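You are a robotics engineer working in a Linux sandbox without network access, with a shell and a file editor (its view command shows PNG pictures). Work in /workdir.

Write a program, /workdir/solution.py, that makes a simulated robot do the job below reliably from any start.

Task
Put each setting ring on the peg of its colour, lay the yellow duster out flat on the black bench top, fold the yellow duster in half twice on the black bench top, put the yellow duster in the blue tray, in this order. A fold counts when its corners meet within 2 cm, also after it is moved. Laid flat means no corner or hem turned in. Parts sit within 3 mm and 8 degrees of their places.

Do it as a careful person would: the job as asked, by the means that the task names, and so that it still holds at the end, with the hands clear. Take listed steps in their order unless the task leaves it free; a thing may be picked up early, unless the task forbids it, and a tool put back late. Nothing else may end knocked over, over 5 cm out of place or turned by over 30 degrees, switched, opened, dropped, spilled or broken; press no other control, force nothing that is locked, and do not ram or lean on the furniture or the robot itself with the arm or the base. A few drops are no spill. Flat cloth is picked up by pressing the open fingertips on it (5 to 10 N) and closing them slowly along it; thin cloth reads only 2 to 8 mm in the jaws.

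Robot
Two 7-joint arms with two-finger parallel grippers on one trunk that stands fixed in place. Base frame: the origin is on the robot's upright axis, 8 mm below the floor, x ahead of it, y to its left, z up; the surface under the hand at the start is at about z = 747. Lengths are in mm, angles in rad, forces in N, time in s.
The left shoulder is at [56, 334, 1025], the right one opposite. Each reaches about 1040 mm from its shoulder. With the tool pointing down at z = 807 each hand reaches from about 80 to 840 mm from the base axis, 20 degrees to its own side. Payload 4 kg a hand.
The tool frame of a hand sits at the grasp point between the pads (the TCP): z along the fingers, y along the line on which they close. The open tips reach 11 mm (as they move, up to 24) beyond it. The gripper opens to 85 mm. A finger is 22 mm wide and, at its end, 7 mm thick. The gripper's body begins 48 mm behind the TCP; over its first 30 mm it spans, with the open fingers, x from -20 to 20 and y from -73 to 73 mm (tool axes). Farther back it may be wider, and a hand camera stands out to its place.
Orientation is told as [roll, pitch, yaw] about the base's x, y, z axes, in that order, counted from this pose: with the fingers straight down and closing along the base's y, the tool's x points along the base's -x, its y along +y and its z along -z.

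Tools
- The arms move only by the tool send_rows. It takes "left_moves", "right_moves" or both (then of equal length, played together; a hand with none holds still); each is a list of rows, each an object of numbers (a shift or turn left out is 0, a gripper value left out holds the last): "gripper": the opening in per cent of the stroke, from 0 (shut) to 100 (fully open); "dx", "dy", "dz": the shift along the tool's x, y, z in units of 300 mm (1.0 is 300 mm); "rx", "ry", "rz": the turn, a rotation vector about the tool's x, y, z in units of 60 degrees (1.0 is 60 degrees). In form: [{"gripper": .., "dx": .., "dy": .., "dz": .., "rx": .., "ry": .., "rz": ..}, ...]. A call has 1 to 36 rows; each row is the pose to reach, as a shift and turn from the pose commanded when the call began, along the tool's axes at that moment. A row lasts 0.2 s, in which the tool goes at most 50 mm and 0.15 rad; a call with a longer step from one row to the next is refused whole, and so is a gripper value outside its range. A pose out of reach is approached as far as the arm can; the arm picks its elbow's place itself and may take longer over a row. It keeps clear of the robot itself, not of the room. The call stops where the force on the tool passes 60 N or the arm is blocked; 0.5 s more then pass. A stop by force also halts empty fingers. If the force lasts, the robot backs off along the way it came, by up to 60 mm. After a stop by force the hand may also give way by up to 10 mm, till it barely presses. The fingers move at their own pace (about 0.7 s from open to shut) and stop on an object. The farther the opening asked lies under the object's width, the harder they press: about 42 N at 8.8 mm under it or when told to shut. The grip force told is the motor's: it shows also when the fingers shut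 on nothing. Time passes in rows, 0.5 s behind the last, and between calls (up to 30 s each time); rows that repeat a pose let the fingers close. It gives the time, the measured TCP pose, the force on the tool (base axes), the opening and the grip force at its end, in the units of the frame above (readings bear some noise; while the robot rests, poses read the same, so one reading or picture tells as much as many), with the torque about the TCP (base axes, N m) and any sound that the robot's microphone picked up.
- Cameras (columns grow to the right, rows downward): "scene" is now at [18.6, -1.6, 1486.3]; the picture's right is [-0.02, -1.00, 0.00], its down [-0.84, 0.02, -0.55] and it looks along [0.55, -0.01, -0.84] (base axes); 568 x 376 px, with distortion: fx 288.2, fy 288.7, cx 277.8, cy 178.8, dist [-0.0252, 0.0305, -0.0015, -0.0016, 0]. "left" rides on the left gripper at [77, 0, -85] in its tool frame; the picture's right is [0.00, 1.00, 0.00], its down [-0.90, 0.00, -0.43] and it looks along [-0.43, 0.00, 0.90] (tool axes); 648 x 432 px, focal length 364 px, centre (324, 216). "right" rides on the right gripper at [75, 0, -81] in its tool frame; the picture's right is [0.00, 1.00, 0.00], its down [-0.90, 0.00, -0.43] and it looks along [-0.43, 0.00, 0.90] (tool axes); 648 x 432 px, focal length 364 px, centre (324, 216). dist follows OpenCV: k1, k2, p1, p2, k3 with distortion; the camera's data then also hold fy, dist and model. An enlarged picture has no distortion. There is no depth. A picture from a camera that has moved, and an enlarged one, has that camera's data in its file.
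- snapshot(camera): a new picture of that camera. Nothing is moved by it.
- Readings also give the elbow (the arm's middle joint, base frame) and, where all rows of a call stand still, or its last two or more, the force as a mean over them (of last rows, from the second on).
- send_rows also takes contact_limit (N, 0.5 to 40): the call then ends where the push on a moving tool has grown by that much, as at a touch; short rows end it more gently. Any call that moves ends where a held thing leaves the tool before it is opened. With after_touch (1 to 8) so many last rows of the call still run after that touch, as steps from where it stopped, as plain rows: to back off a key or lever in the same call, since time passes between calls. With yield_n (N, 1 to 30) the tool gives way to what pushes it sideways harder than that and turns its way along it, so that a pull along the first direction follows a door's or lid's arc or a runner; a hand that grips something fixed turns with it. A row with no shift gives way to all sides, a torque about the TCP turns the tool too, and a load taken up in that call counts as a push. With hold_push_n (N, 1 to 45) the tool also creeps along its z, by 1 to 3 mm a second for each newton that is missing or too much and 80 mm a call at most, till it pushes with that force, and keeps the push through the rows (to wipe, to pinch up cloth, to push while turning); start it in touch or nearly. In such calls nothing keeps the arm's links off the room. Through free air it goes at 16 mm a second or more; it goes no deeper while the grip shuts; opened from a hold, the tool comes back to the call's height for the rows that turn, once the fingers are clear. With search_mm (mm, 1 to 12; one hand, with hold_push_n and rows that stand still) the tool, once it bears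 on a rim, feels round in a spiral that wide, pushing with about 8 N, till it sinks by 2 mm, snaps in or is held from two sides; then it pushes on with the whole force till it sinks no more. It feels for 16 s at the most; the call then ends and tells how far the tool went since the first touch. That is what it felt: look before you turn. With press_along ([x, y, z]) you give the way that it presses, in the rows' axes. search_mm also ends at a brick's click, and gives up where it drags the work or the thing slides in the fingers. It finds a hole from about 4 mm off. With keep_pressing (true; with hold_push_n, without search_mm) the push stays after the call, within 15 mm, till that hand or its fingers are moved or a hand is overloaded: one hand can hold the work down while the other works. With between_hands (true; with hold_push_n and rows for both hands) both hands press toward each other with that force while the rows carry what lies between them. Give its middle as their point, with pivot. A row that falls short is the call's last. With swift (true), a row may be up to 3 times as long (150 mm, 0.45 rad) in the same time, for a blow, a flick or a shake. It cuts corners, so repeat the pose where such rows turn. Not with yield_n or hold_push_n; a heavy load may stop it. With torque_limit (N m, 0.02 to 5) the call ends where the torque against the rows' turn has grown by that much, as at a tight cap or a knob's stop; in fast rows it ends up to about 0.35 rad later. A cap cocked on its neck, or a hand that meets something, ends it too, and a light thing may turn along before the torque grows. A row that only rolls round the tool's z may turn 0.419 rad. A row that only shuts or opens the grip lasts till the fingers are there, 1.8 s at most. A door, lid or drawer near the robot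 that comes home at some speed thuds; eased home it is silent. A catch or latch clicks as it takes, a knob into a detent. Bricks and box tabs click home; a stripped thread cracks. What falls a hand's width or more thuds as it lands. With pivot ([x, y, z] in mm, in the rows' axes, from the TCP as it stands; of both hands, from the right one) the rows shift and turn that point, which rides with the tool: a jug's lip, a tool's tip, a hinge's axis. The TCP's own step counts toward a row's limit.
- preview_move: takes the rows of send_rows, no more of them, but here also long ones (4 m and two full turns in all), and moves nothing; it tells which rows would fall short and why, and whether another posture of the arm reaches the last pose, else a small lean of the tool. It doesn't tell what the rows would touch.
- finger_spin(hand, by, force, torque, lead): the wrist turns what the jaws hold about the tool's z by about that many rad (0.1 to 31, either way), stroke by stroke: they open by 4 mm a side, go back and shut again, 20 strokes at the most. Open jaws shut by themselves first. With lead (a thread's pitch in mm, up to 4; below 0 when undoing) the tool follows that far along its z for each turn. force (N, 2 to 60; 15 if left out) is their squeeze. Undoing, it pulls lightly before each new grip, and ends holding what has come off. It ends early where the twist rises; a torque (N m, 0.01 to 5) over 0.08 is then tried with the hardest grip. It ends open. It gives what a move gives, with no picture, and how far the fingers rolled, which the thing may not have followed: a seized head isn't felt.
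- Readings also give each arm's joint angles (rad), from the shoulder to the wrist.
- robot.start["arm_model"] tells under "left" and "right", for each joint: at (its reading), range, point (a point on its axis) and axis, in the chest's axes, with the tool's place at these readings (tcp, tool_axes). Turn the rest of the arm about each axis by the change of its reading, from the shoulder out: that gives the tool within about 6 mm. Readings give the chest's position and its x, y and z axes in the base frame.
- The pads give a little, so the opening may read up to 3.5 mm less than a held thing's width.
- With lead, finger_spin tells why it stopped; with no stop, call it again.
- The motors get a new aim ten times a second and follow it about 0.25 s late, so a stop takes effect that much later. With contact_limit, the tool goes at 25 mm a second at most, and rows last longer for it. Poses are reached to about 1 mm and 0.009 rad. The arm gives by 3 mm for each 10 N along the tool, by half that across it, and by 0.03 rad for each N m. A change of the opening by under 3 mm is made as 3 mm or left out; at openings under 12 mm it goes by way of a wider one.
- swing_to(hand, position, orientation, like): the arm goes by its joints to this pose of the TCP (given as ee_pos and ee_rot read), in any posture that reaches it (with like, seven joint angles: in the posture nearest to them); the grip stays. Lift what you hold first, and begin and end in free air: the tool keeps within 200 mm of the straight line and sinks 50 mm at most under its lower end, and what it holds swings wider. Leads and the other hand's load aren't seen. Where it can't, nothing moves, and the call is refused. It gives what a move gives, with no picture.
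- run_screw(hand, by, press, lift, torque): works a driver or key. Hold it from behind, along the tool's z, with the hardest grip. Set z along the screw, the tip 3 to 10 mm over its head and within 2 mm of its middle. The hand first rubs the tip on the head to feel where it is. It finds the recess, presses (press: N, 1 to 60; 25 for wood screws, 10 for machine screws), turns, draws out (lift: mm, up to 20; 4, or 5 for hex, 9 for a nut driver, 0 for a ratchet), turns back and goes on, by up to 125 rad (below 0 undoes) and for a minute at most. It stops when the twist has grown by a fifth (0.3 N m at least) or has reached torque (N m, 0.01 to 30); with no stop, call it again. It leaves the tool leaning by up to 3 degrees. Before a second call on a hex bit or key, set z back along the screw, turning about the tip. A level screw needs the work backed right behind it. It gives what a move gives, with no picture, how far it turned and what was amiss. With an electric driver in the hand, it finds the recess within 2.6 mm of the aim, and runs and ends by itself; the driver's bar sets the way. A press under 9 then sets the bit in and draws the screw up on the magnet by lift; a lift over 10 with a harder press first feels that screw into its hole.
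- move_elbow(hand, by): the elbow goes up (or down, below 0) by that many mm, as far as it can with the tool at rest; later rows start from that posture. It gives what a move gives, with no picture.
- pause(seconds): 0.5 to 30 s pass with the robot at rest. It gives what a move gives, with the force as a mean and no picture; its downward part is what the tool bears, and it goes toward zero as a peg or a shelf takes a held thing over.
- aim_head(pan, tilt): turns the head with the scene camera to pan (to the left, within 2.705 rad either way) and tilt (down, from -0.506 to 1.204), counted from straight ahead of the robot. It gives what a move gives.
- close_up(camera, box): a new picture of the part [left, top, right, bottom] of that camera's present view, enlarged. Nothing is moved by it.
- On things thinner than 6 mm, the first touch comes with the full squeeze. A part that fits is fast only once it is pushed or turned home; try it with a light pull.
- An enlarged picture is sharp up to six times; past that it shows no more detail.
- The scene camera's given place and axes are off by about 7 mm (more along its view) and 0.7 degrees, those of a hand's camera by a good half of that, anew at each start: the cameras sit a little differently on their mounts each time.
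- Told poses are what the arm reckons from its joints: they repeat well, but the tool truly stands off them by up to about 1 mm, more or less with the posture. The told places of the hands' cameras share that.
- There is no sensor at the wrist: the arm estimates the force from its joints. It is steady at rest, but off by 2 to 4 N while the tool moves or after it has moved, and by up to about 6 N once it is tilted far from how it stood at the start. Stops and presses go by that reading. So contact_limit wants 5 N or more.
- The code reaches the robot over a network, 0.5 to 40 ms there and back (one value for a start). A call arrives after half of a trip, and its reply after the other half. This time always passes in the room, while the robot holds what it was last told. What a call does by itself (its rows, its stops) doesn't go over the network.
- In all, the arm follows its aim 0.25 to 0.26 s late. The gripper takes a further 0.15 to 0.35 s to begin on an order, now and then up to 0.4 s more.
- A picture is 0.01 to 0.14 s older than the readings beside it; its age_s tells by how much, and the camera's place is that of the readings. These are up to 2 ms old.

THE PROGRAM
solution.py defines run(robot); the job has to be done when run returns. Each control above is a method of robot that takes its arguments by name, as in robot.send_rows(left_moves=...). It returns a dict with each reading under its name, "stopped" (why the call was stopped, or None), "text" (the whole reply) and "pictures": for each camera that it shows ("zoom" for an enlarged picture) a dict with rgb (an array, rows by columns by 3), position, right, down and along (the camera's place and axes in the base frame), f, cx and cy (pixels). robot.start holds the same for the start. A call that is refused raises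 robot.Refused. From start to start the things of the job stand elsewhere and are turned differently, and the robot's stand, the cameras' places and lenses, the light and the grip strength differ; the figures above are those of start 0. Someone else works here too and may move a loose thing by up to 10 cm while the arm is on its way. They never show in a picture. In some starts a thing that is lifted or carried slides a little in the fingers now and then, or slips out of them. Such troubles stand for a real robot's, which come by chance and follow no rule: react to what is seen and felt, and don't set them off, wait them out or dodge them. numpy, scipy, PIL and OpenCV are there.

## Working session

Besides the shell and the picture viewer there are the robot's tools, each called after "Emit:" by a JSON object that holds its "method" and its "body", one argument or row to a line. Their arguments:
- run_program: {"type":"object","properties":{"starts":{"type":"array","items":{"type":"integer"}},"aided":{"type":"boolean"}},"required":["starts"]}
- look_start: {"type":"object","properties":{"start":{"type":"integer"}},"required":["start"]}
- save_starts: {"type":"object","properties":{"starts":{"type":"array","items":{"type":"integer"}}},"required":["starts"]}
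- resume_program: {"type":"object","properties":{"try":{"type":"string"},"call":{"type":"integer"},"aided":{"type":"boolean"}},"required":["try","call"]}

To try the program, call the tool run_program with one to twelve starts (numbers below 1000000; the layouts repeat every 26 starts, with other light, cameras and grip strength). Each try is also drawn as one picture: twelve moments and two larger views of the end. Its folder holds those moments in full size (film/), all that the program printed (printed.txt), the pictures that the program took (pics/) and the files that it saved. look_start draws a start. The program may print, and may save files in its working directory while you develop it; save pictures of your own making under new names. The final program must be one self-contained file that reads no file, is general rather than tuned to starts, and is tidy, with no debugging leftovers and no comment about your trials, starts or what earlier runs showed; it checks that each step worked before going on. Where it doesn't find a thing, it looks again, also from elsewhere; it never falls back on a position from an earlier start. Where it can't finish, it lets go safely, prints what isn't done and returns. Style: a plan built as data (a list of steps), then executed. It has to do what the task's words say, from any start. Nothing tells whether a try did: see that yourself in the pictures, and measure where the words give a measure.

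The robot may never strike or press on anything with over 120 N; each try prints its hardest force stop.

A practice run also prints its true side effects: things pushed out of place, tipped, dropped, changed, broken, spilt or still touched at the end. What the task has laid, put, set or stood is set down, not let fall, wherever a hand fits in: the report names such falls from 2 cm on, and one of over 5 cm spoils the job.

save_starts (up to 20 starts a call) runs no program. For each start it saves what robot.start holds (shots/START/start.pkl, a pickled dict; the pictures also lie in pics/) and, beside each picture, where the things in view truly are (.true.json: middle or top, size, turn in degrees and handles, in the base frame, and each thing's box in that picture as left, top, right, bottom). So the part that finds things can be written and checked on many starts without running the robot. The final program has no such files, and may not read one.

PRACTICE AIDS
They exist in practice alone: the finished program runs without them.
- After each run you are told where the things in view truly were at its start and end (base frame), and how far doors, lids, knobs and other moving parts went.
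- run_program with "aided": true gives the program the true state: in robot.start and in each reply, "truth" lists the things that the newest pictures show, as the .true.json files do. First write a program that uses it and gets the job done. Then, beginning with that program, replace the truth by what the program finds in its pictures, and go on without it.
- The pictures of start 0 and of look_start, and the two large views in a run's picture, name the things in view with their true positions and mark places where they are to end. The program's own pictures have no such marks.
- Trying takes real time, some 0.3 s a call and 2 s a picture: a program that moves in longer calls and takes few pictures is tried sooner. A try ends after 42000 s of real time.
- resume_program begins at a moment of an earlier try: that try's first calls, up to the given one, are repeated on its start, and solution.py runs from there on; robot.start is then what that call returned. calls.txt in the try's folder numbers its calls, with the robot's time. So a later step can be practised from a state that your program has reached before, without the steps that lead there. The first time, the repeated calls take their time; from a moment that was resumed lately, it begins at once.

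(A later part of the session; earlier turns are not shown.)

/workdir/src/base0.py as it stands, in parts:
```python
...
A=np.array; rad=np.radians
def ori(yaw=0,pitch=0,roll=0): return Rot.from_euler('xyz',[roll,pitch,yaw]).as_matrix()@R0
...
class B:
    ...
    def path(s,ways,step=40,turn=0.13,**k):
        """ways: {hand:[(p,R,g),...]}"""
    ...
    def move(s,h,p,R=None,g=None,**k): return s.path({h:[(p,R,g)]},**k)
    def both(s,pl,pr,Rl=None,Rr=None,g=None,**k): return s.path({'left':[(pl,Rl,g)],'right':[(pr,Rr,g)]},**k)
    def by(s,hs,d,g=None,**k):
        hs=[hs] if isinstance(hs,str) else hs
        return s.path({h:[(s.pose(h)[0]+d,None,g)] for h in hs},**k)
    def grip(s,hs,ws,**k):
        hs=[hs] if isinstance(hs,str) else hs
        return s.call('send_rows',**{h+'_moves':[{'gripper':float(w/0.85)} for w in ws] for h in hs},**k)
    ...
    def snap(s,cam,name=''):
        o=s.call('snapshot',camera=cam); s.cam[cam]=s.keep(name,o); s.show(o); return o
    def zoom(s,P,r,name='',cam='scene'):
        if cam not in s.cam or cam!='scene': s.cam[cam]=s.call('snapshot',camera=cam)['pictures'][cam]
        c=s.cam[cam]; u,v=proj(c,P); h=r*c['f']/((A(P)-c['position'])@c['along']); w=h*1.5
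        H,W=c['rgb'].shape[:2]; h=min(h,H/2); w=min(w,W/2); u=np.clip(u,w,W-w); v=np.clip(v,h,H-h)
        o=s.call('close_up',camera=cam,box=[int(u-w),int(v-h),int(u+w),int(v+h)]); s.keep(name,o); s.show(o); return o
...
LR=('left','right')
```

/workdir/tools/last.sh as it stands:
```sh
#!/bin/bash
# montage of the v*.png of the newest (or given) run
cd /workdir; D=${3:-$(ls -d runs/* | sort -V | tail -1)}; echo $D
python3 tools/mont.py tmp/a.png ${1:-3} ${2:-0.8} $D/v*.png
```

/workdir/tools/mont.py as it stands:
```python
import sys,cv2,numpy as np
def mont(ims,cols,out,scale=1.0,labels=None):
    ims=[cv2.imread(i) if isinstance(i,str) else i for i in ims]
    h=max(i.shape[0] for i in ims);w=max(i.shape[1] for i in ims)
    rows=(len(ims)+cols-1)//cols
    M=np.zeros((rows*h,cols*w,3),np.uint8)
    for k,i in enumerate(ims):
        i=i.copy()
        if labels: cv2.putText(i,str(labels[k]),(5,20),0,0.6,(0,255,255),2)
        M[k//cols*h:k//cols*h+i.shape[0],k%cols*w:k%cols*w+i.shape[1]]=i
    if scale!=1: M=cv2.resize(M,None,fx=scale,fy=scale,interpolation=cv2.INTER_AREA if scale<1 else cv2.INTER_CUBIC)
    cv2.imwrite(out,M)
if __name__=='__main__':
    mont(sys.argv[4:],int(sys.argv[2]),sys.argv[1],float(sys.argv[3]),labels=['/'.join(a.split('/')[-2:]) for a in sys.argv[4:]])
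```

Emit:
{"method": "run_program", "body": {
  "starts": [0],
  "aided": true
}}

```text
start 0: the program ran to its end; ended at 22 s after 17 calls; force stops 0; side effects: gc cloth is still touched; picture: runs/003_start0/film.png
truly, at the start (base frame, mm): wooden peg stand middle [696.0, 267.0, 766.0], turned 75.0 degrees; white-banded setting ring middle [662.0, 454.0, 754.0], turned 118.0 degrees; blue-banded setting ring middle [471.0, 411.0, 754.0], turned -167.0 degrees; green-banded setting ring middle [348.0, 120.0, 754.0], turned -132.0 degrees; red-banded setting ring middle [406.0, 462.0, 754.0], turned -8.0 degrees; yellow duster middle [745.0, -39.0, 770.0], its own corners [[665.0, 9.0, 748.0], [665.0, -128.0, 748.0], [812.0, -10.0, 774.0], [707.0, 97.0, 748.0]], 23% lying open; black bench top top [636.0, -14.0, 747.0], turned -86.0 degrees; tray top [559.0, -272.0, 751.0], turned -99.0 degrees; blue tray middle [559.0, -272.0, 760.0], turned -99.0 degrees
truly, at the end (base frame, mm): wooden peg stand middle [696.0, 267.0, 766.0], turned 75.0 degrees; white-banded setting ring middle [662.0, 454.0, 754.0], turned 118.0 degrees; blue-banded setting ring middle [471.0, 411.0, 754.0], turned -167.0 degrees; green-banded setting ring middle [348.0, 120.0, 754.0], turned -132.0 degrees; red-banded setting ring middle [406.0, 462.0, 754.0], turned -8.0 degrees; yellow duster middle [692.0, -76.0, 770.0], its own corners [[642.0, 18.0, 748.0], [594.0, -192.0, 798.0], [799.0, -69.0, 751.0], [707.0, 77.0, 748.0]], 32% lying open; black bench top top [636.0, -14.0, 747.0], turned -86.0 degrees; tray top [559.0, -272.0, 751.0], turned -99.0 degrees; blue tray middle [559.0, -272.0, 760.0], turned -99.0 degrees
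>> 1 send_rows 1.7 t 3.2  | l [450.0, 299.9, 996.7] F[1.2, -1.1, -0.5] w85.2 g0.1
>> 2 send_rows 1.1 t 5.2  | r [676.0, -118.0, 876.8] F[1.1, 1.2, 3.8] w40.4 g0.0
>> 3 send_rows 1.5 t 6.4  | r [676.5, -116.5, 793.1] F[-1.6, 0.0, 2.7] w40.4 g0.1
   duster [[665.0, 9.0, 748.0], [664.0, -131.0, 748.0], [812.0, -10.0, 774.0], [707.0, 97.0, 748.0]] open 0.23 top 831.0 {}
>> 5 send_rows 5.3 t 8.5 stopped in row 8 (right hand): the force on the tool changed by as much as was asked; the commanded pose now lies on the row's line, as far along as the tool got | r [676.6, -115.8, 774.7] F[-0.8, -0.1, 4.1] w40.4 g0.2
   duster [[665.0, 9.0, 748.0], [663.0, -133.0, 749.0], [826.0, -19.0, 755.0], [706.0, 97.0, 748.0]] open 0.24 top 816.0 {}
>> 7 send_rows 15.9 t 13.3  | r [676.8, -116.2, 773.9] F[1.5, 0.7, 6.5] w2.3 g42.1
   duster [[665.0, 9.0, 748.0], [669.0, -120.0, 748.0], [825.0, -26.0, 754.0], [707.0, 96.0, 748.0]] open 0.24 top 815.0 {}
>> 9 send_rows 3.5 t 14.2  | r [676.0, -115.9, 801.3] F[0.3, -0.2, 1.5] w2.3 g41.7
   duster [[665.0, 9.0, 748.0], [670.0, -118.0, 768.0], [826.0, -27.0, 753.0], [706.0, 96.0, 749.0]] open 0.24 top 815.0 {}
>> 11 send_rows 4.3 t 15.6  | r [615.9, -156.6, 830.8] F[0.6, 0.7, 2.0] w2.3 g41.3
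>> 12 send_rows 6.3 t 17.6  | r [616.1, -155.9, 830.6] F[-1.0, 0.6, 1.2] w2.3 g42.0
>> 13 send_rows 3.5 t 18.5  | r [596.5, -186.7, 831.6] F[1.0, 0.8, 1.1] w2.3 g41.2
   duster [[642.0, 18.0, 748.0], [595.0, -192.0, 799.0], [799.0, -69.0, 751.0], [707.0, 77.0, 748.0]] open 0.32 top 817.0 {}
>> 16 send_rows 10.5 t 21.6  | l [642.3, 48.6, 898.4] F[1.5, -1.5, 1.5] w85.2 g0.0
   duster [[642.0, 18.0, 748.0], [594.0, -192.0, 798.0], [799.0, -69.0, 751.0], [707.0, 77.0, 748.0]] open 0.32 top 816.0 {}
```

```bash
cd /workdir; tools/last.sh; head -8 runs/003*/printed.txt
```

```text
runs/003_start0
>> 1 send_rows 1.7 t 3.2  | l [450.0, 299.9, 996.7] F[1.2, -1.1, -0.5] w85.2 g0.1
>> 2 send_rows 1.1 t 5.2  | r [676.0, -118.0, 876.8] F[1.1, 1.2, 3.8] w40.4 g0.0
>> 3 send_rows 1.5 t 6.4  | r [676.5, -116.5, 793.1] F[-1.6, 0.0, 2.7] w40.4 g0.1
   duster [[665.0, 9.0, 748.0], [664.0, -131.0, 748.0], [812.0, -10.0, 774.0], [707.0, 97.0, 748.0]] open 0.23 top 831.0 {}
>> 5 send_rows 5.3 t 8.5 stopped in row 8 (right hand): the force on the tool changed by as much as was asked; the commanded pose now lies on the row's line, as far along as the tool got | r [676.6, -115.8, 774.7] F[-0.8, -0.1, 4.1] w40.4 g0.2
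   duster [[665.0, 9.0, 748.0], [663.0, -133.0, 749.0], [826.0, -19.0, 755.0], [706.0, 97.0, 748.0]] open 0.24 top 816.0 {}
>> 7 send_rows 15.9 t 13.3  | r [676.8, -116.2, 773.9] F[1.5, 0.7, 6.5] w2.3 g42.1
   duster [[665.0, 9.0, 748.0], [669.0, -120.0, 748.0], [825.0, -26.0, 754.0], [707.0, 96.0, 748.0]] open 0.24 top 815.0 {}
```

View /workdir/tmp/a.png

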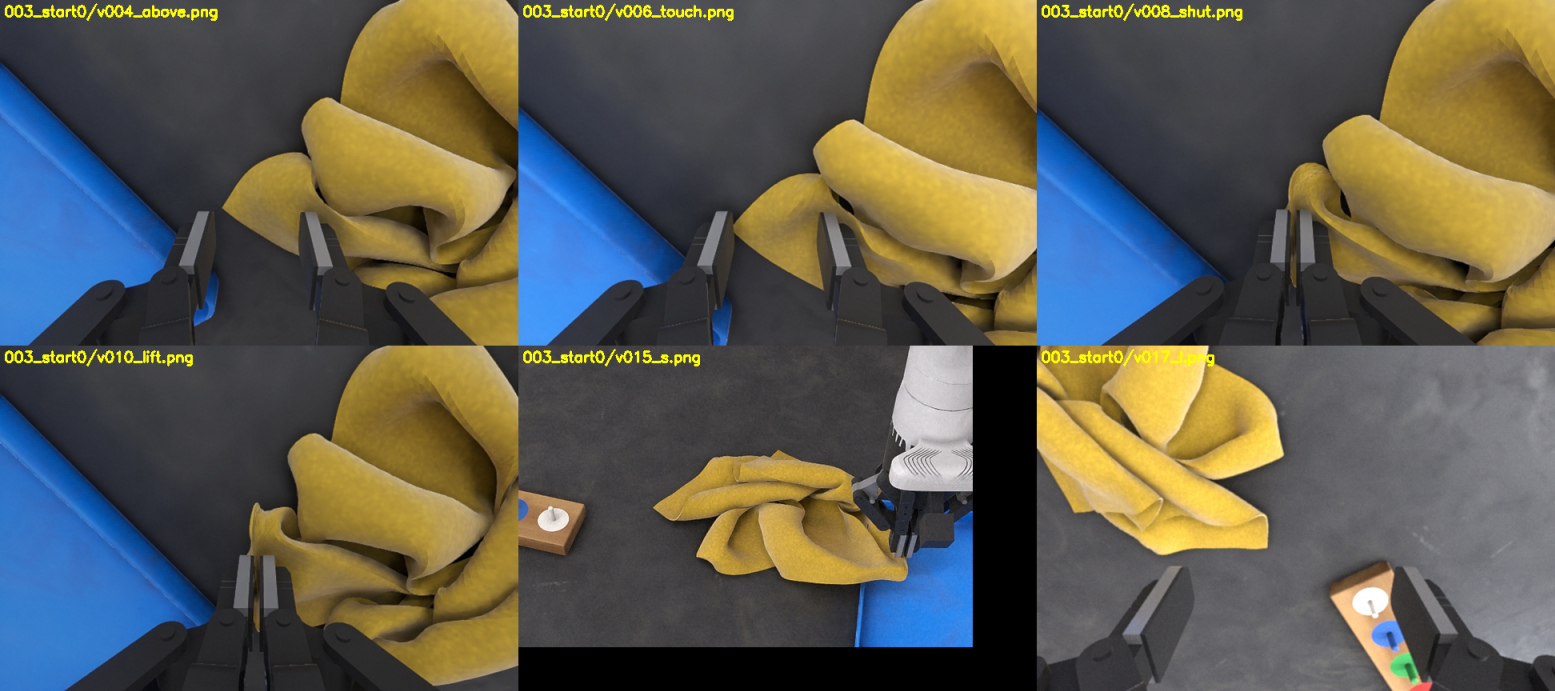

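```bash
cd /workdir; cat >> src/base0.py <<'E'
def pinch(b,h,xy,yaw,z,w=40,pics=True,lift=30):
    b.move(h,[*xy,z+130],ori(yaw),g=w)
    b.move(h,[*xy,z+45],ori(yaw))
    b.move(h,[*xy,z+10],ori(yaw),step=4,contact_limit=6)
    if pics: b.snap(h,'touch')
    b.grip(h,list(np.linspace(w,0,6))+[0],hold_push_n=7)
    b.by(h,[0,0,lift],step=15)
    if pics: b.snap(h,'lift')
E
cat src/base0.py > solution.py; cat >> solution.py <<'E'
def run(robot):
    b=B(robot)
    z=747
    pinch(b,'left',A([642,18])+[9,-12],rad(35),z,lift=55)
    b.both([600,80,z+250],[600,-170,z+250],ori(0),ori(0))
    b.both([520,185,z+400],[520,-65,z+400],ori(0),ori(0))
    b.zoom([520,60,z+200],250,'hang')
    for d in (135,145,150,155):
        b.both([520,60+d,z+400],[520,60-d,z+400])
        b.zoom([520,60,z+200],250,'hang')
        if abs(b.last['left_contact_force'][1]-b.last['right_contact_force'][1])>10: break
E
```

```text
(no output)
```

Emit:
{"method": "resume_program", "body": {
  "try": "003_start0",
  "call": 16,
  "aided": true
}}

```text
start 0: the program ran to its end; ended at 36 s after 15 calls; force stops 0; side effects: gc cloth is still touched; picture: runs/004_start0/film.png
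truly, at the start (base frame, mm): wooden peg stand middle [696.0, 267.0, 766.0], turned 75.0 degrees; white-banded setting ring middle [662.0, 454.0, 754.0], turned 118.0 degrees; blue-banded setting ring middle [471.0, 411.0, 754.0], turned -167.0 degrees; green-banded setting ring middle [348.0, 120.0, 754.0], turned -132.0 degrees; red-banded setting ring middle [406.0, 462.0, 754.0], turned -8.0 degrees; yellow duster middle [745.0, -39.0, 770.0], its own corners [[665.0, 9.0, 748.0], [665.0, -128.0, 748.0], [812.0, -10.0, 774.0], [707.0, 97.0, 748.0]], 23% lying open; black bench top top [636.0, -14.0, 747.0], turned -86.0 degrees; tray top [559.0, -272.0, 751.0], turned -99.0 degrees; blue tray middle [559.0, -272.0, 760.0], turned -99.0 degrees
truly, at the end (base frame, mm): wooden peg stand middle [696.0, 267.0, 766.0], turned 75.0 degrees; white-banded setting ring middle [662.0, 454.0, 754.0], turned 118.0 degrees; blue-banded setting ring middle [471.0, 411.0, 754.0], turned -167.0 degrees; green-banded setting ring middle [348.0, 120.0, 754.0], turned -132.0 degrees; red-banded setting ring middle [406.0, 462.0, 754.0], turned -8.0 degrees; yellow duster middle [529.0, 69.0, 995.0], its own corners [[516.0, 213.0, 1113.0], [518.0, -87.0, 1114.0], [544.0, -87.0, 823.0], [594.0, 164.0, 848.0]], 16% lying open; black bench top top [636.0, -14.0, 747.0], turned -86.0 degrees; tray top [559.0, -272.0, 751.0], turned -99.0 degrees; blue tray middle [559.0, -272.0, 760.0], turned -99.0 degrees
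>> 1 send_rows 3.2 t 22.6  | l [650.7, 7.1, 876.5] F[1.1, -1.5, 0.9] w39.6 g0.0
>> 2 send_rows 4.0 t 23.7  | l [651.5, 5.4, 793.9] F[1.5, -1.9, 3.3] w39.6 g0.1
>> 3 send_rows 9.0 t 25.9 stopped in row 8 (left hand): the force on the tool changed by as much as was asked; the commanded pose now lies on the row's line, as far along as the tool got | l [652.1, 4.9, 773.0] F[0.6, 1.0, 2.7] w39.6 g0.1
   duster [[643.0, 21.0, 748.0], [594.0, -192.0, 798.0], [799.0, -68.0, 752.0], [707.0, 77.0, 749.0]] open 0.32 top 816.0 {}
>> 5 send_rows 16.0 t 29.3  | l [652.1, 5.6, 774.1] F[-0.9, -0.7, 7.2] w3.6 g32.8
>> 6 send_rows 10.7 t 31.4  | l [651.4, 4.0, 822.3] F[0.2, -1.9, 0.5] w3.6 g32.0
   duster [[643.0, 10.0, 787.0], [594.0, -192.0, 798.0], [795.0, -63.0, 755.0], [688.0, 83.0, 749.0]] open 0.32 top 816.0 {}
>> 8 send_rows 8.4 t 33.2  | l [599.3, 80.4, 998.6] F[1.6, -0.9, -0.1] w3.6 g32.0 | r [599.6, -170.7, 997.6] F[1.5, -0.1, 2.6] w2.3 g41.6
>> 9 send_rows 7.0 t 34.7  | l [520.2, 184.9, 1146.9] F[-0.2, -2.4, 0.5] w3.6 g31.9 | r [520.1, -65.2, 1146.6] F[0.8, 0.2, 2.6] w2.3 g42.0
   duster [[517.0, 196.0, 1112.0], [518.0, -70.0, 1114.0], [557.0, -88.0, 824.0], [606.0, 212.0, 845.0]] open 0.19 top 1137.0 {}
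>> 12 send_rows 3.5 t 35.5  | l [520.7, 193.9, 1146.5] F[1.6, -2.8, 1.2] w3.6 g31.4 | r [519.6, -74.9, 1147.8] F[0.0, 2.3, 2.1] w2.3 g42.2
   duster [[517.0, 205.0, 1112.0], [518.0, -80.0, 1115.0], [548.0, -92.0, 825.0], [603.0, 169.0, 845.0]] open 0.18 top 1142.0 {}
>> 14 send_rows 3.4 t 36.3  | l [518.9, 202.4, 1147.7] F[0.7, -8.1, 0.6] w3.6 g31.7 | r [519.9, -82.0, 1146.3] F[0.7, 6.9, 2.7] w2.3 g42.0
   duster [[516.0, 213.0, 1113.0], [518.0, -87.0, 1114.0], [545.0, -87.0, 823.0], [595.0, 165.0, 848.0]] open 0.16 top 1140.0 {}
```

```bash
cd /workdir; tools/last.sh
```

```text
runs/004_start0
```

View /workdir/tmp/a.png

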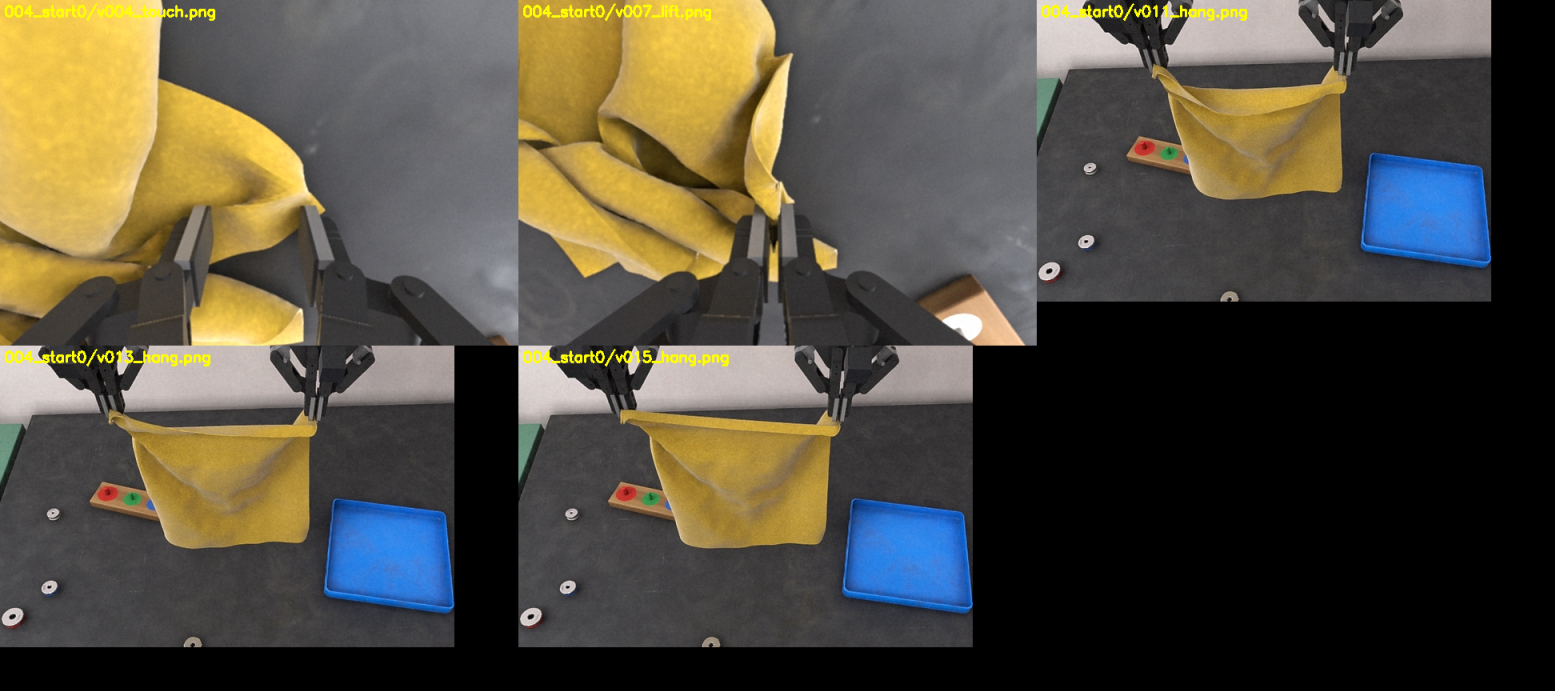

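```bash
cd /workdir; cat src/base0.py > solution.py; cat >> solution.py <<'E'
def run(robot):
    b=B(robot)
    z=747; a=rad(-9); c=A([520,20,z]); u=A([np.cos(a),np.sin(a),0]); v=A([-np.sin(a),np.cos(a),0]); Z=A([0,0,1])
    def pair(pts,d=138,g=None,**k):
        return b.path({h:[(c+u*x+v*s*d+Z*hh,ori(a),g) for x,hh in pts] for h,s in (('left',1),('right',-1))},**k)
    pair([(150,370)])
    pair([(130,325),(-110,70),(-142,40)],step=25)
    b.zoom(c,220,'laid'); b.snap('left'); b.snap('right')
    b.grip(LR,[30])
    b.snap('left'); b.snap('right')
    pair([(-160,100)],d=170)
    b.both([400,420,z+250],[400,-380,z+250])
    b.zoom(c,220,'laid')
E
```

```text
(no output)
```

Emit:
{"method": "resume_program", "body": {
  "try": "004_start0",
  "call": 28,
  "aided": true
}}

```text
start 0: the program ran to its end; ended at 48 s after 12 calls; force stops 0; side effects: none; picture: runs/005_start0/film.png
truly, at the start (base frame, mm): wooden peg stand middle [696.0, 267.0, 766.0], turned 75.0 degrees; white-banded setting ring middle [662.0, 454.0, 754.0], turned 118.0 degrees; blue-banded setting ring middle [471.0, 411.0, 754.0], turned -167.0 degrees; green-banded setting ring middle [348.0, 120.0, 754.0], turned -132.0 degrees; red-banded setting ring middle [406.0, 462.0, 754.0], turned -8.0 degrees; yellow duster middle [745.0, -39.0, 770.0], its own corners [[665.0, 9.0, 748.0], [665.0, -128.0, 748.0], [812.0, -10.0, 774.0], [707.0, 97.0, 748.0]], 23% lying open; black bench top top [636.0, -14.0, 747.0], turned -86.0 degrees; tray top [559.0, -272.0, 751.0], turned -99.0 degrees; blue tray middle [559.0, -272.0, 760.0], turned -99.0 degrees
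truly, at the end (base frame, mm): wooden peg stand middle [696.0, 267.0, 766.0], turned 75.0 degrees; white-banded setting ring middle [662.0, 454.0, 754.0], turned 118.0 degrees; blue-banded setting ring middle [471.0, 411.0, 754.0], turned -167.0 degrees; green-banded setting ring middle [348.0, 120.0, 754.0], turned -132.0 degrees; red-banded setting ring middle [406.0, 462.0, 754.0], turned -8.0 degrees; yellow duster middle [497.0, 34.0, 752.0], its own corners [[401.0, 192.0, 748.0], [323.0, -116.0, 748.0], [607.0, -142.0, 748.0], [657.0, 159.0, 773.0]], 78% lying open; black bench top top [636.0, -14.0, 747.0], turned -86.0 degrees; tray top [559.0, -272.0, 751.0], turned -99.0 degrees; blue tray middle [559.0, -272.0, 760.0], turned -99.0 degrees; orange rubber stop middle [480.0, 702.0, 756.0], turned -86.0 degrees; brass thumb nut middle [545.0, 706.0, 755.0], turned -86.0 degrees; brass thumb nut middle [347.0, 744.0, 755.0], turned -86.0 degrees
>> 1 send_rows 9.4 t 37.8  | l [635.6, 151.9, 1127.5] F[0.1, -3.4, -1.0] w3.6 g31.9 | r [621.9, -126.6, 1121.8] F[0.3, 2.4, 1.8] w2.3 g42.1
>> 2 send_rows 20.8 t 42.5  | l [401.7, 179.5, 786.6] F[1.3, -1.9, 0.8] w3.6 g31.6 | r [359.4, -93.9, 787.1] F[1.2, 0.9, 2.6] w2.3 g41.9
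   duster [[400.0, 191.0, 752.0], [357.0, -99.0, 755.0], [607.0, -142.0, 748.0], [657.0, 158.0, 773.0]] open 0.73 top 787.0 {}
   duster [[400.0, 191.0, 752.0], [357.0, -99.0, 755.0], [607.0, -142.0, 748.0], [657.0, 158.0, 773.0]] open 0.73 top 787.0 {}
   duster [[400.0, 191.0, 752.0], [357.0, -99.0, 755.0], [607.0, -142.0, 748.0], [657.0, 158.0, 773.0]] open 0.73 top 787.0 {}
>> 7 send_rows 4.5 t 44.0  | l [401.6, 179.4, 786.6] F[1.2, -1.2, 0.8] w30.4 g0.1 | r [359.4, -94.2, 787.2] F[0.4, -0.4, 1.8] w30.4 g0.0
   duster [[404.0, 187.0, 748.0], [337.0, -112.0, 748.0], [607.0, -142.0, 748.0], [657.0, 159.0, 773.0]] open 0.77 top 787.0 {}
   duster [[404.0, 187.0, 748.0], [337.0, -112.0, 748.0], [607.0, -142.0, 748.0], [657.0, 159.0, 773.0]] open 0.77 top 787.0 {}
>> 10 send_rows 2.1 t 45.0  | l [388.6, 212.7, 847.4] F[0.8, -2.6, -0.1] w30.4 g0.0 | r [334.7, -123.4, 846.6] F[0.0, 1.1, -0.3] w30.4 g0.1
>> 11 send_rows 1.3 t 47.9  | l [400.3, 420.2, 996.6] F[1.2, -1.5, 1.3] w30.4 g0.0 | r [401.4, -378.3, 997.3] F[-1.1, 0.0, 3.5] w30.4 g0.1
   duster [[401.0, 192.0, 748.0], [323.0, -116.0, 748.0], [607.0, -142.0, 748.0], [657.0, 159.0, 773.0]] open 0.78 top 787.0 {}
```

```bash
cd /workdir; tools/last.sh; tail -5 runs/004*/calls.txt
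```

```text
runs/005_start0
27 34.8 s close_up
28 35.5 s send_rows
29 35.5 s close_up
30 36.3 s send_rows
31 36.3 s close_up
```

View /workdir/tmp/a.png

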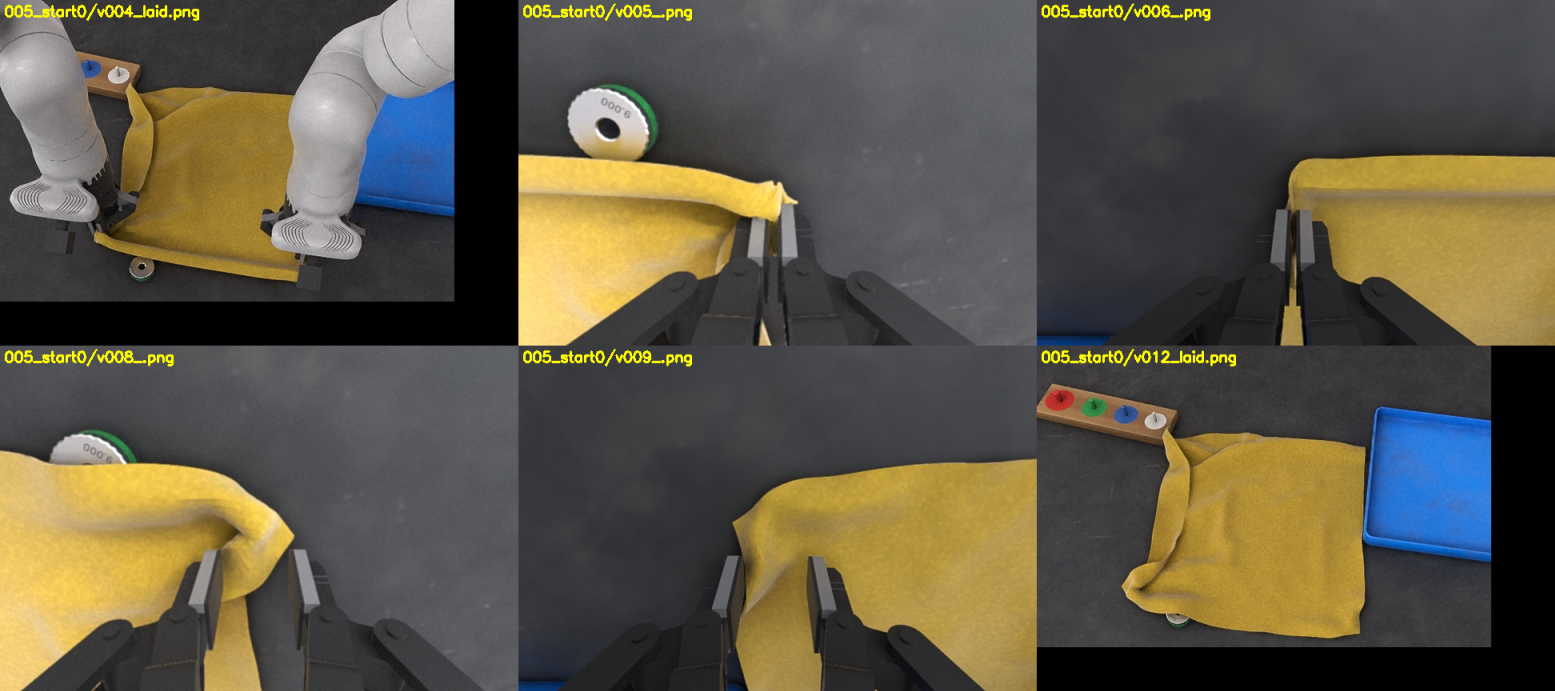

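```bash
cd /workdir; python3 -c "
import pickle,numpy as np,json
for s in range(16):
    o=pickle.load(open(f'shots/{s}/start.pkl','rb'))
    p=o['pictures']
    print(s,o['left_ee_pos'],o['left_joint angles'],o['right_ee_pos'],o['right_joint angles'],o['right_elbow'],o['head pan, tilt'],[(c,p[c]['f'],p[c]['rgb'].shape[:2],'dist' in p[c]) for c in p])
o=pickle.load(open(f'shots/0/start.pkl','rb'));p=o['pictures']['scene']
def hit(p,u,v,z):
    d=p['along']+p['right']*(u-p['cx'])/p['f']+p['down']*(v-p['cy'])/p['f']; return p['position']+d*(z-p['position'][2])/d[2]
print(hit(p,425,297,8),hit(p,412,280,8))
o=pickle.load(open(f'shots/3/start.pkl','rb'));p=o['pictures']['scene']
print(hit(p,430,305,8))
"; python3 tools/mont.py tmp/a.png 4 0.75 shots/{0..15}/pics/000_right.png; python3 tools/mont.py tmp/b.png 2 1.6 shots/{0,3,6,12}/pics/000_scene.png
```

```text
0 [461.5, 287.4, 1053.3] [-0.744, 0.651, -1.506, 1.539, 0.649, 1.555, 2.384] [458.1, -41.6, 990.4] [0.41, 0.503, -0.344, 1.407, 0.171, 1.26, 2.374] [247.0, -255.1, 1393.9] [-0.021, 0.991] [('scene', 288.2, (376, 568), True), ('right', 364.2, (432, 648), False), ('left', 364.2, (432, 648), False)]
1 [433.7, 152.5, 1068.4] [-0.03, 0.314, -0.651, 1.478, 0.192, 1.412, 2.513] [440.3, -132.6, 1048.2] [0.012, 0.367, -0.668, 1.484, 0.229, 1.37, 2.449] [206.9, -335.0, 1419.0] [-0.23, 1.021] [('scene', 304.0, (376, 568), True), ('right', 364.2, (432, 648), False), ('left', 364.2, (432, 648), False)]
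2 [537.9, 416.9, 1024.3] [0.225, 0.485, 0.663, 1.377, -0.297, 1.379, -2.705] [530.5, -121.1, 1005.2] [0.086, 0.593, -0.593, 1.272, 0.321, 1.37, 2.477] [292.0, -316.7, 1375.0] [-0.063, 0.97] [('scene', 289.8, (376, 568), True), ('right', 364.2, (432, 648), False), ('left', 364.2, (432, 648), False)]
3 [468.0, 417.9, 1063.6] [0.55, 0.382, 1.114, 1.524, -0.342, 1.45, -2.566] [536.9, -85.4, 1012.4] [0.216, 0.62, -0.492, 1.173, 0.281, 1.414, 2.47] [297.1, -284.0, 1369.0] [0.051, 1.009] [('scene', 313.0, (376, 568), True), ('right', 364.2, (432, 648), False), ('left', 364.2, (432, 648), False)]
4 [485.3, 244.9, 1062.2] [-0.562, 0.686, -1.454, 1.421, 0.681, 1.613, 2.318] [521.3, -153.4, 998.6] [-0.035, 0.571, -0.684, 1.368, 0.358, 1.33, 2.485] [282.9, -345.0, 1381.0] [-0.077, 0.998] [('scene', 269.8, (376, 568), True), ('right', 364.2, (432, 648), False), ('left', 364.2, (432, 648), False)]
5 [492.0, 230.3, 1025.5] [-0.325, 0.468, -0.85, 1.487, 0.354, 1.347, 2.592] [522.2, -150.6, 993.2] [-0.031, 0.579, -0.689, 1.372, 0.368, 1.319, 2.473] [286.9, -344.0, 1379.2] [-0.147, 0.993] [('scene', 277.3, (376, 568), True), ('right', 364.2, (432, 648), False), ('left', 364.2, (432, 648), False)]
6 [505.1, 368.2, 1038.4] [-0.824, 0.822, -1.566, 1.438, 0.826, 1.656, 2.496] [375.3, -19.2, 1030.2] [0.73, 0.34, -0.065, 1.496, 0.023, 1.307, 2.346] [167.9, -240.9, 1422.2] [0.082, 1.047] [('scene', 242.9, (376, 568), True), ('right', 364.2, (432, 648), False), ('left', 364.2, (432, 648), False)]
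7 [512.1, 181.2, 1005.7] [-0.099, 0.52, -0.677, 1.419, 0.326, 1.318, 2.546] [511.9, -180.3, 1043.4] [-0.183, 0.545, -0.866, 1.325, 0.405, 1.454, 2.485] [269.1, -375.9, 1386.9] [-0.225, 0.988] [('scene', 294.6, (376, 568), True), ('right', 364.2, (432, 648), False), ('left', 364.2, (432, 648), False)]
8 [484.8, 246.4, 1017.2] [-0.578, 0.752, -1.464, 1.532, 0.747, 1.527, 2.251] [478.3, -256.4, 1080.0] [-0.555, 0.513, -1.21, 1.403, 0.476, 1.545, 2.524] [226.2, -443.8, 1394.0] [-0.262, 0.976] [('scene', 275.9, (376, 568), True), ('right', 364.2, (432, 648), False), ('left', 364.2, (432, 648), False)]
9 [505.5, 282.2, 1032.7] [-0.559, 0.581, -1.133, 1.45, 0.525, 1.44, 2.564] [514.9, -173.0, 1027.1] [-0.112, 0.534, -0.749, 1.349, 0.358, 1.396, 2.512] [268.0, -359.9, 1389.0] [-0.117, 1.005] [('scene', 243.3, (376, 568), True), ('right', 364.2, (432, 648), False), ('left', 364.2, (432, 648), False)]
10 [549.6, 333.1, 999.5] [0.494, 0.552, 0.841, 1.424, -0.412, 1.347, -2.777] [495.9, -222.0, 1046.9] [-0.384, 0.534, -1.049, 1.412, 0.463, 1.456, 2.489] [250.9, -417.1, 1390.1] [-0.237, 1.018] [('scene', 229.3, (376, 568), True), ('right', 364.2, (432, 648), False), ('left', 364.2, (432, 648), False)]
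11 [426.3, 171.3, 1066.9] [-0.049, 0.271, -0.6, 1.527, 0.154, 1.393, 2.58] [481.1, -253.4, 1044.0] [-0.581, 0.614, -1.325, 1.485, 0.593, 1.499, 2.402] [253.1, -469.1, 1372.0] [-0.199, 0.96] [('scene', 225.9, (376, 568), True), ('right', 364.2, (432, 648), False), ('left', 364.2, (432, 648), False)]
12 [495.8, 423.4, 1050.7] [0.452, 0.449, 1.037, 1.464, -0.387, 1.445, -2.553] [373.3, -47.3, 1029.2] [0.613, 0.297, -0.159, 1.564, 0.049, 1.285, 2.363] [162.9, -264.1, 1427.1] [0.01, 0.962] [('scene', 260.5, (376, 568), True), ('right', 364.2, (432, 648), False), ('left', 364.2, (432, 648), False)]
13 [484.0, 247.1, 1056.4] [-0.312, 0.389, -0.745, 1.449, 0.264, 1.407, 2.702] [532.2, -110.0, 1017.9] [0.122, 0.595, -0.579, 1.222, 0.316, 1.412, 2.473] [292.0, -308.2, 1374.9] [-0.072, 0.981] [('scene', 294.0, (376, 568), True), ('right', 364.2, (432, 648), False), ('left', 364.2, (432, 648), False)]
14 [456.9, 293.9, 1020.0] [-0.759, 0.808, -1.653, 1.634, 0.805, 1.587, 2.229] [503.8, -203.3, 999.3] [-0.227, 0.525, -0.808, 1.484, 0.386, 1.299, 2.524] [259.8, -383.9, 1390.8] [-0.11, 1.012] [('scene', 279.8, (376, 568), True), ('right', 364.2, (432, 648), False), ('left', 364.2, (432, 648), False)]
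15 [453.6, 299.8, 1092.9] [-0.764, 0.469, -1.325, 1.459, 0.454, 1.56, 2.606] [447.4, -103.7, 1086.8] [0.302, 0.349, -0.335, 1.319, 0.113, 1.489, 2.517] [196.9, -293.0, 1421.1] [-0.106, 0.913] [('scene', 294.9, (376, 568), True), ('right', 364.2, (432, 648), False), ('left', 364.2, (432, 648), False)]
[ 287.16543943 -718.78289619    8.        ] [ 367.85024712 -677.96940123    8.        ]
[ 319.25630525 -658.61994607    8.        ]
```

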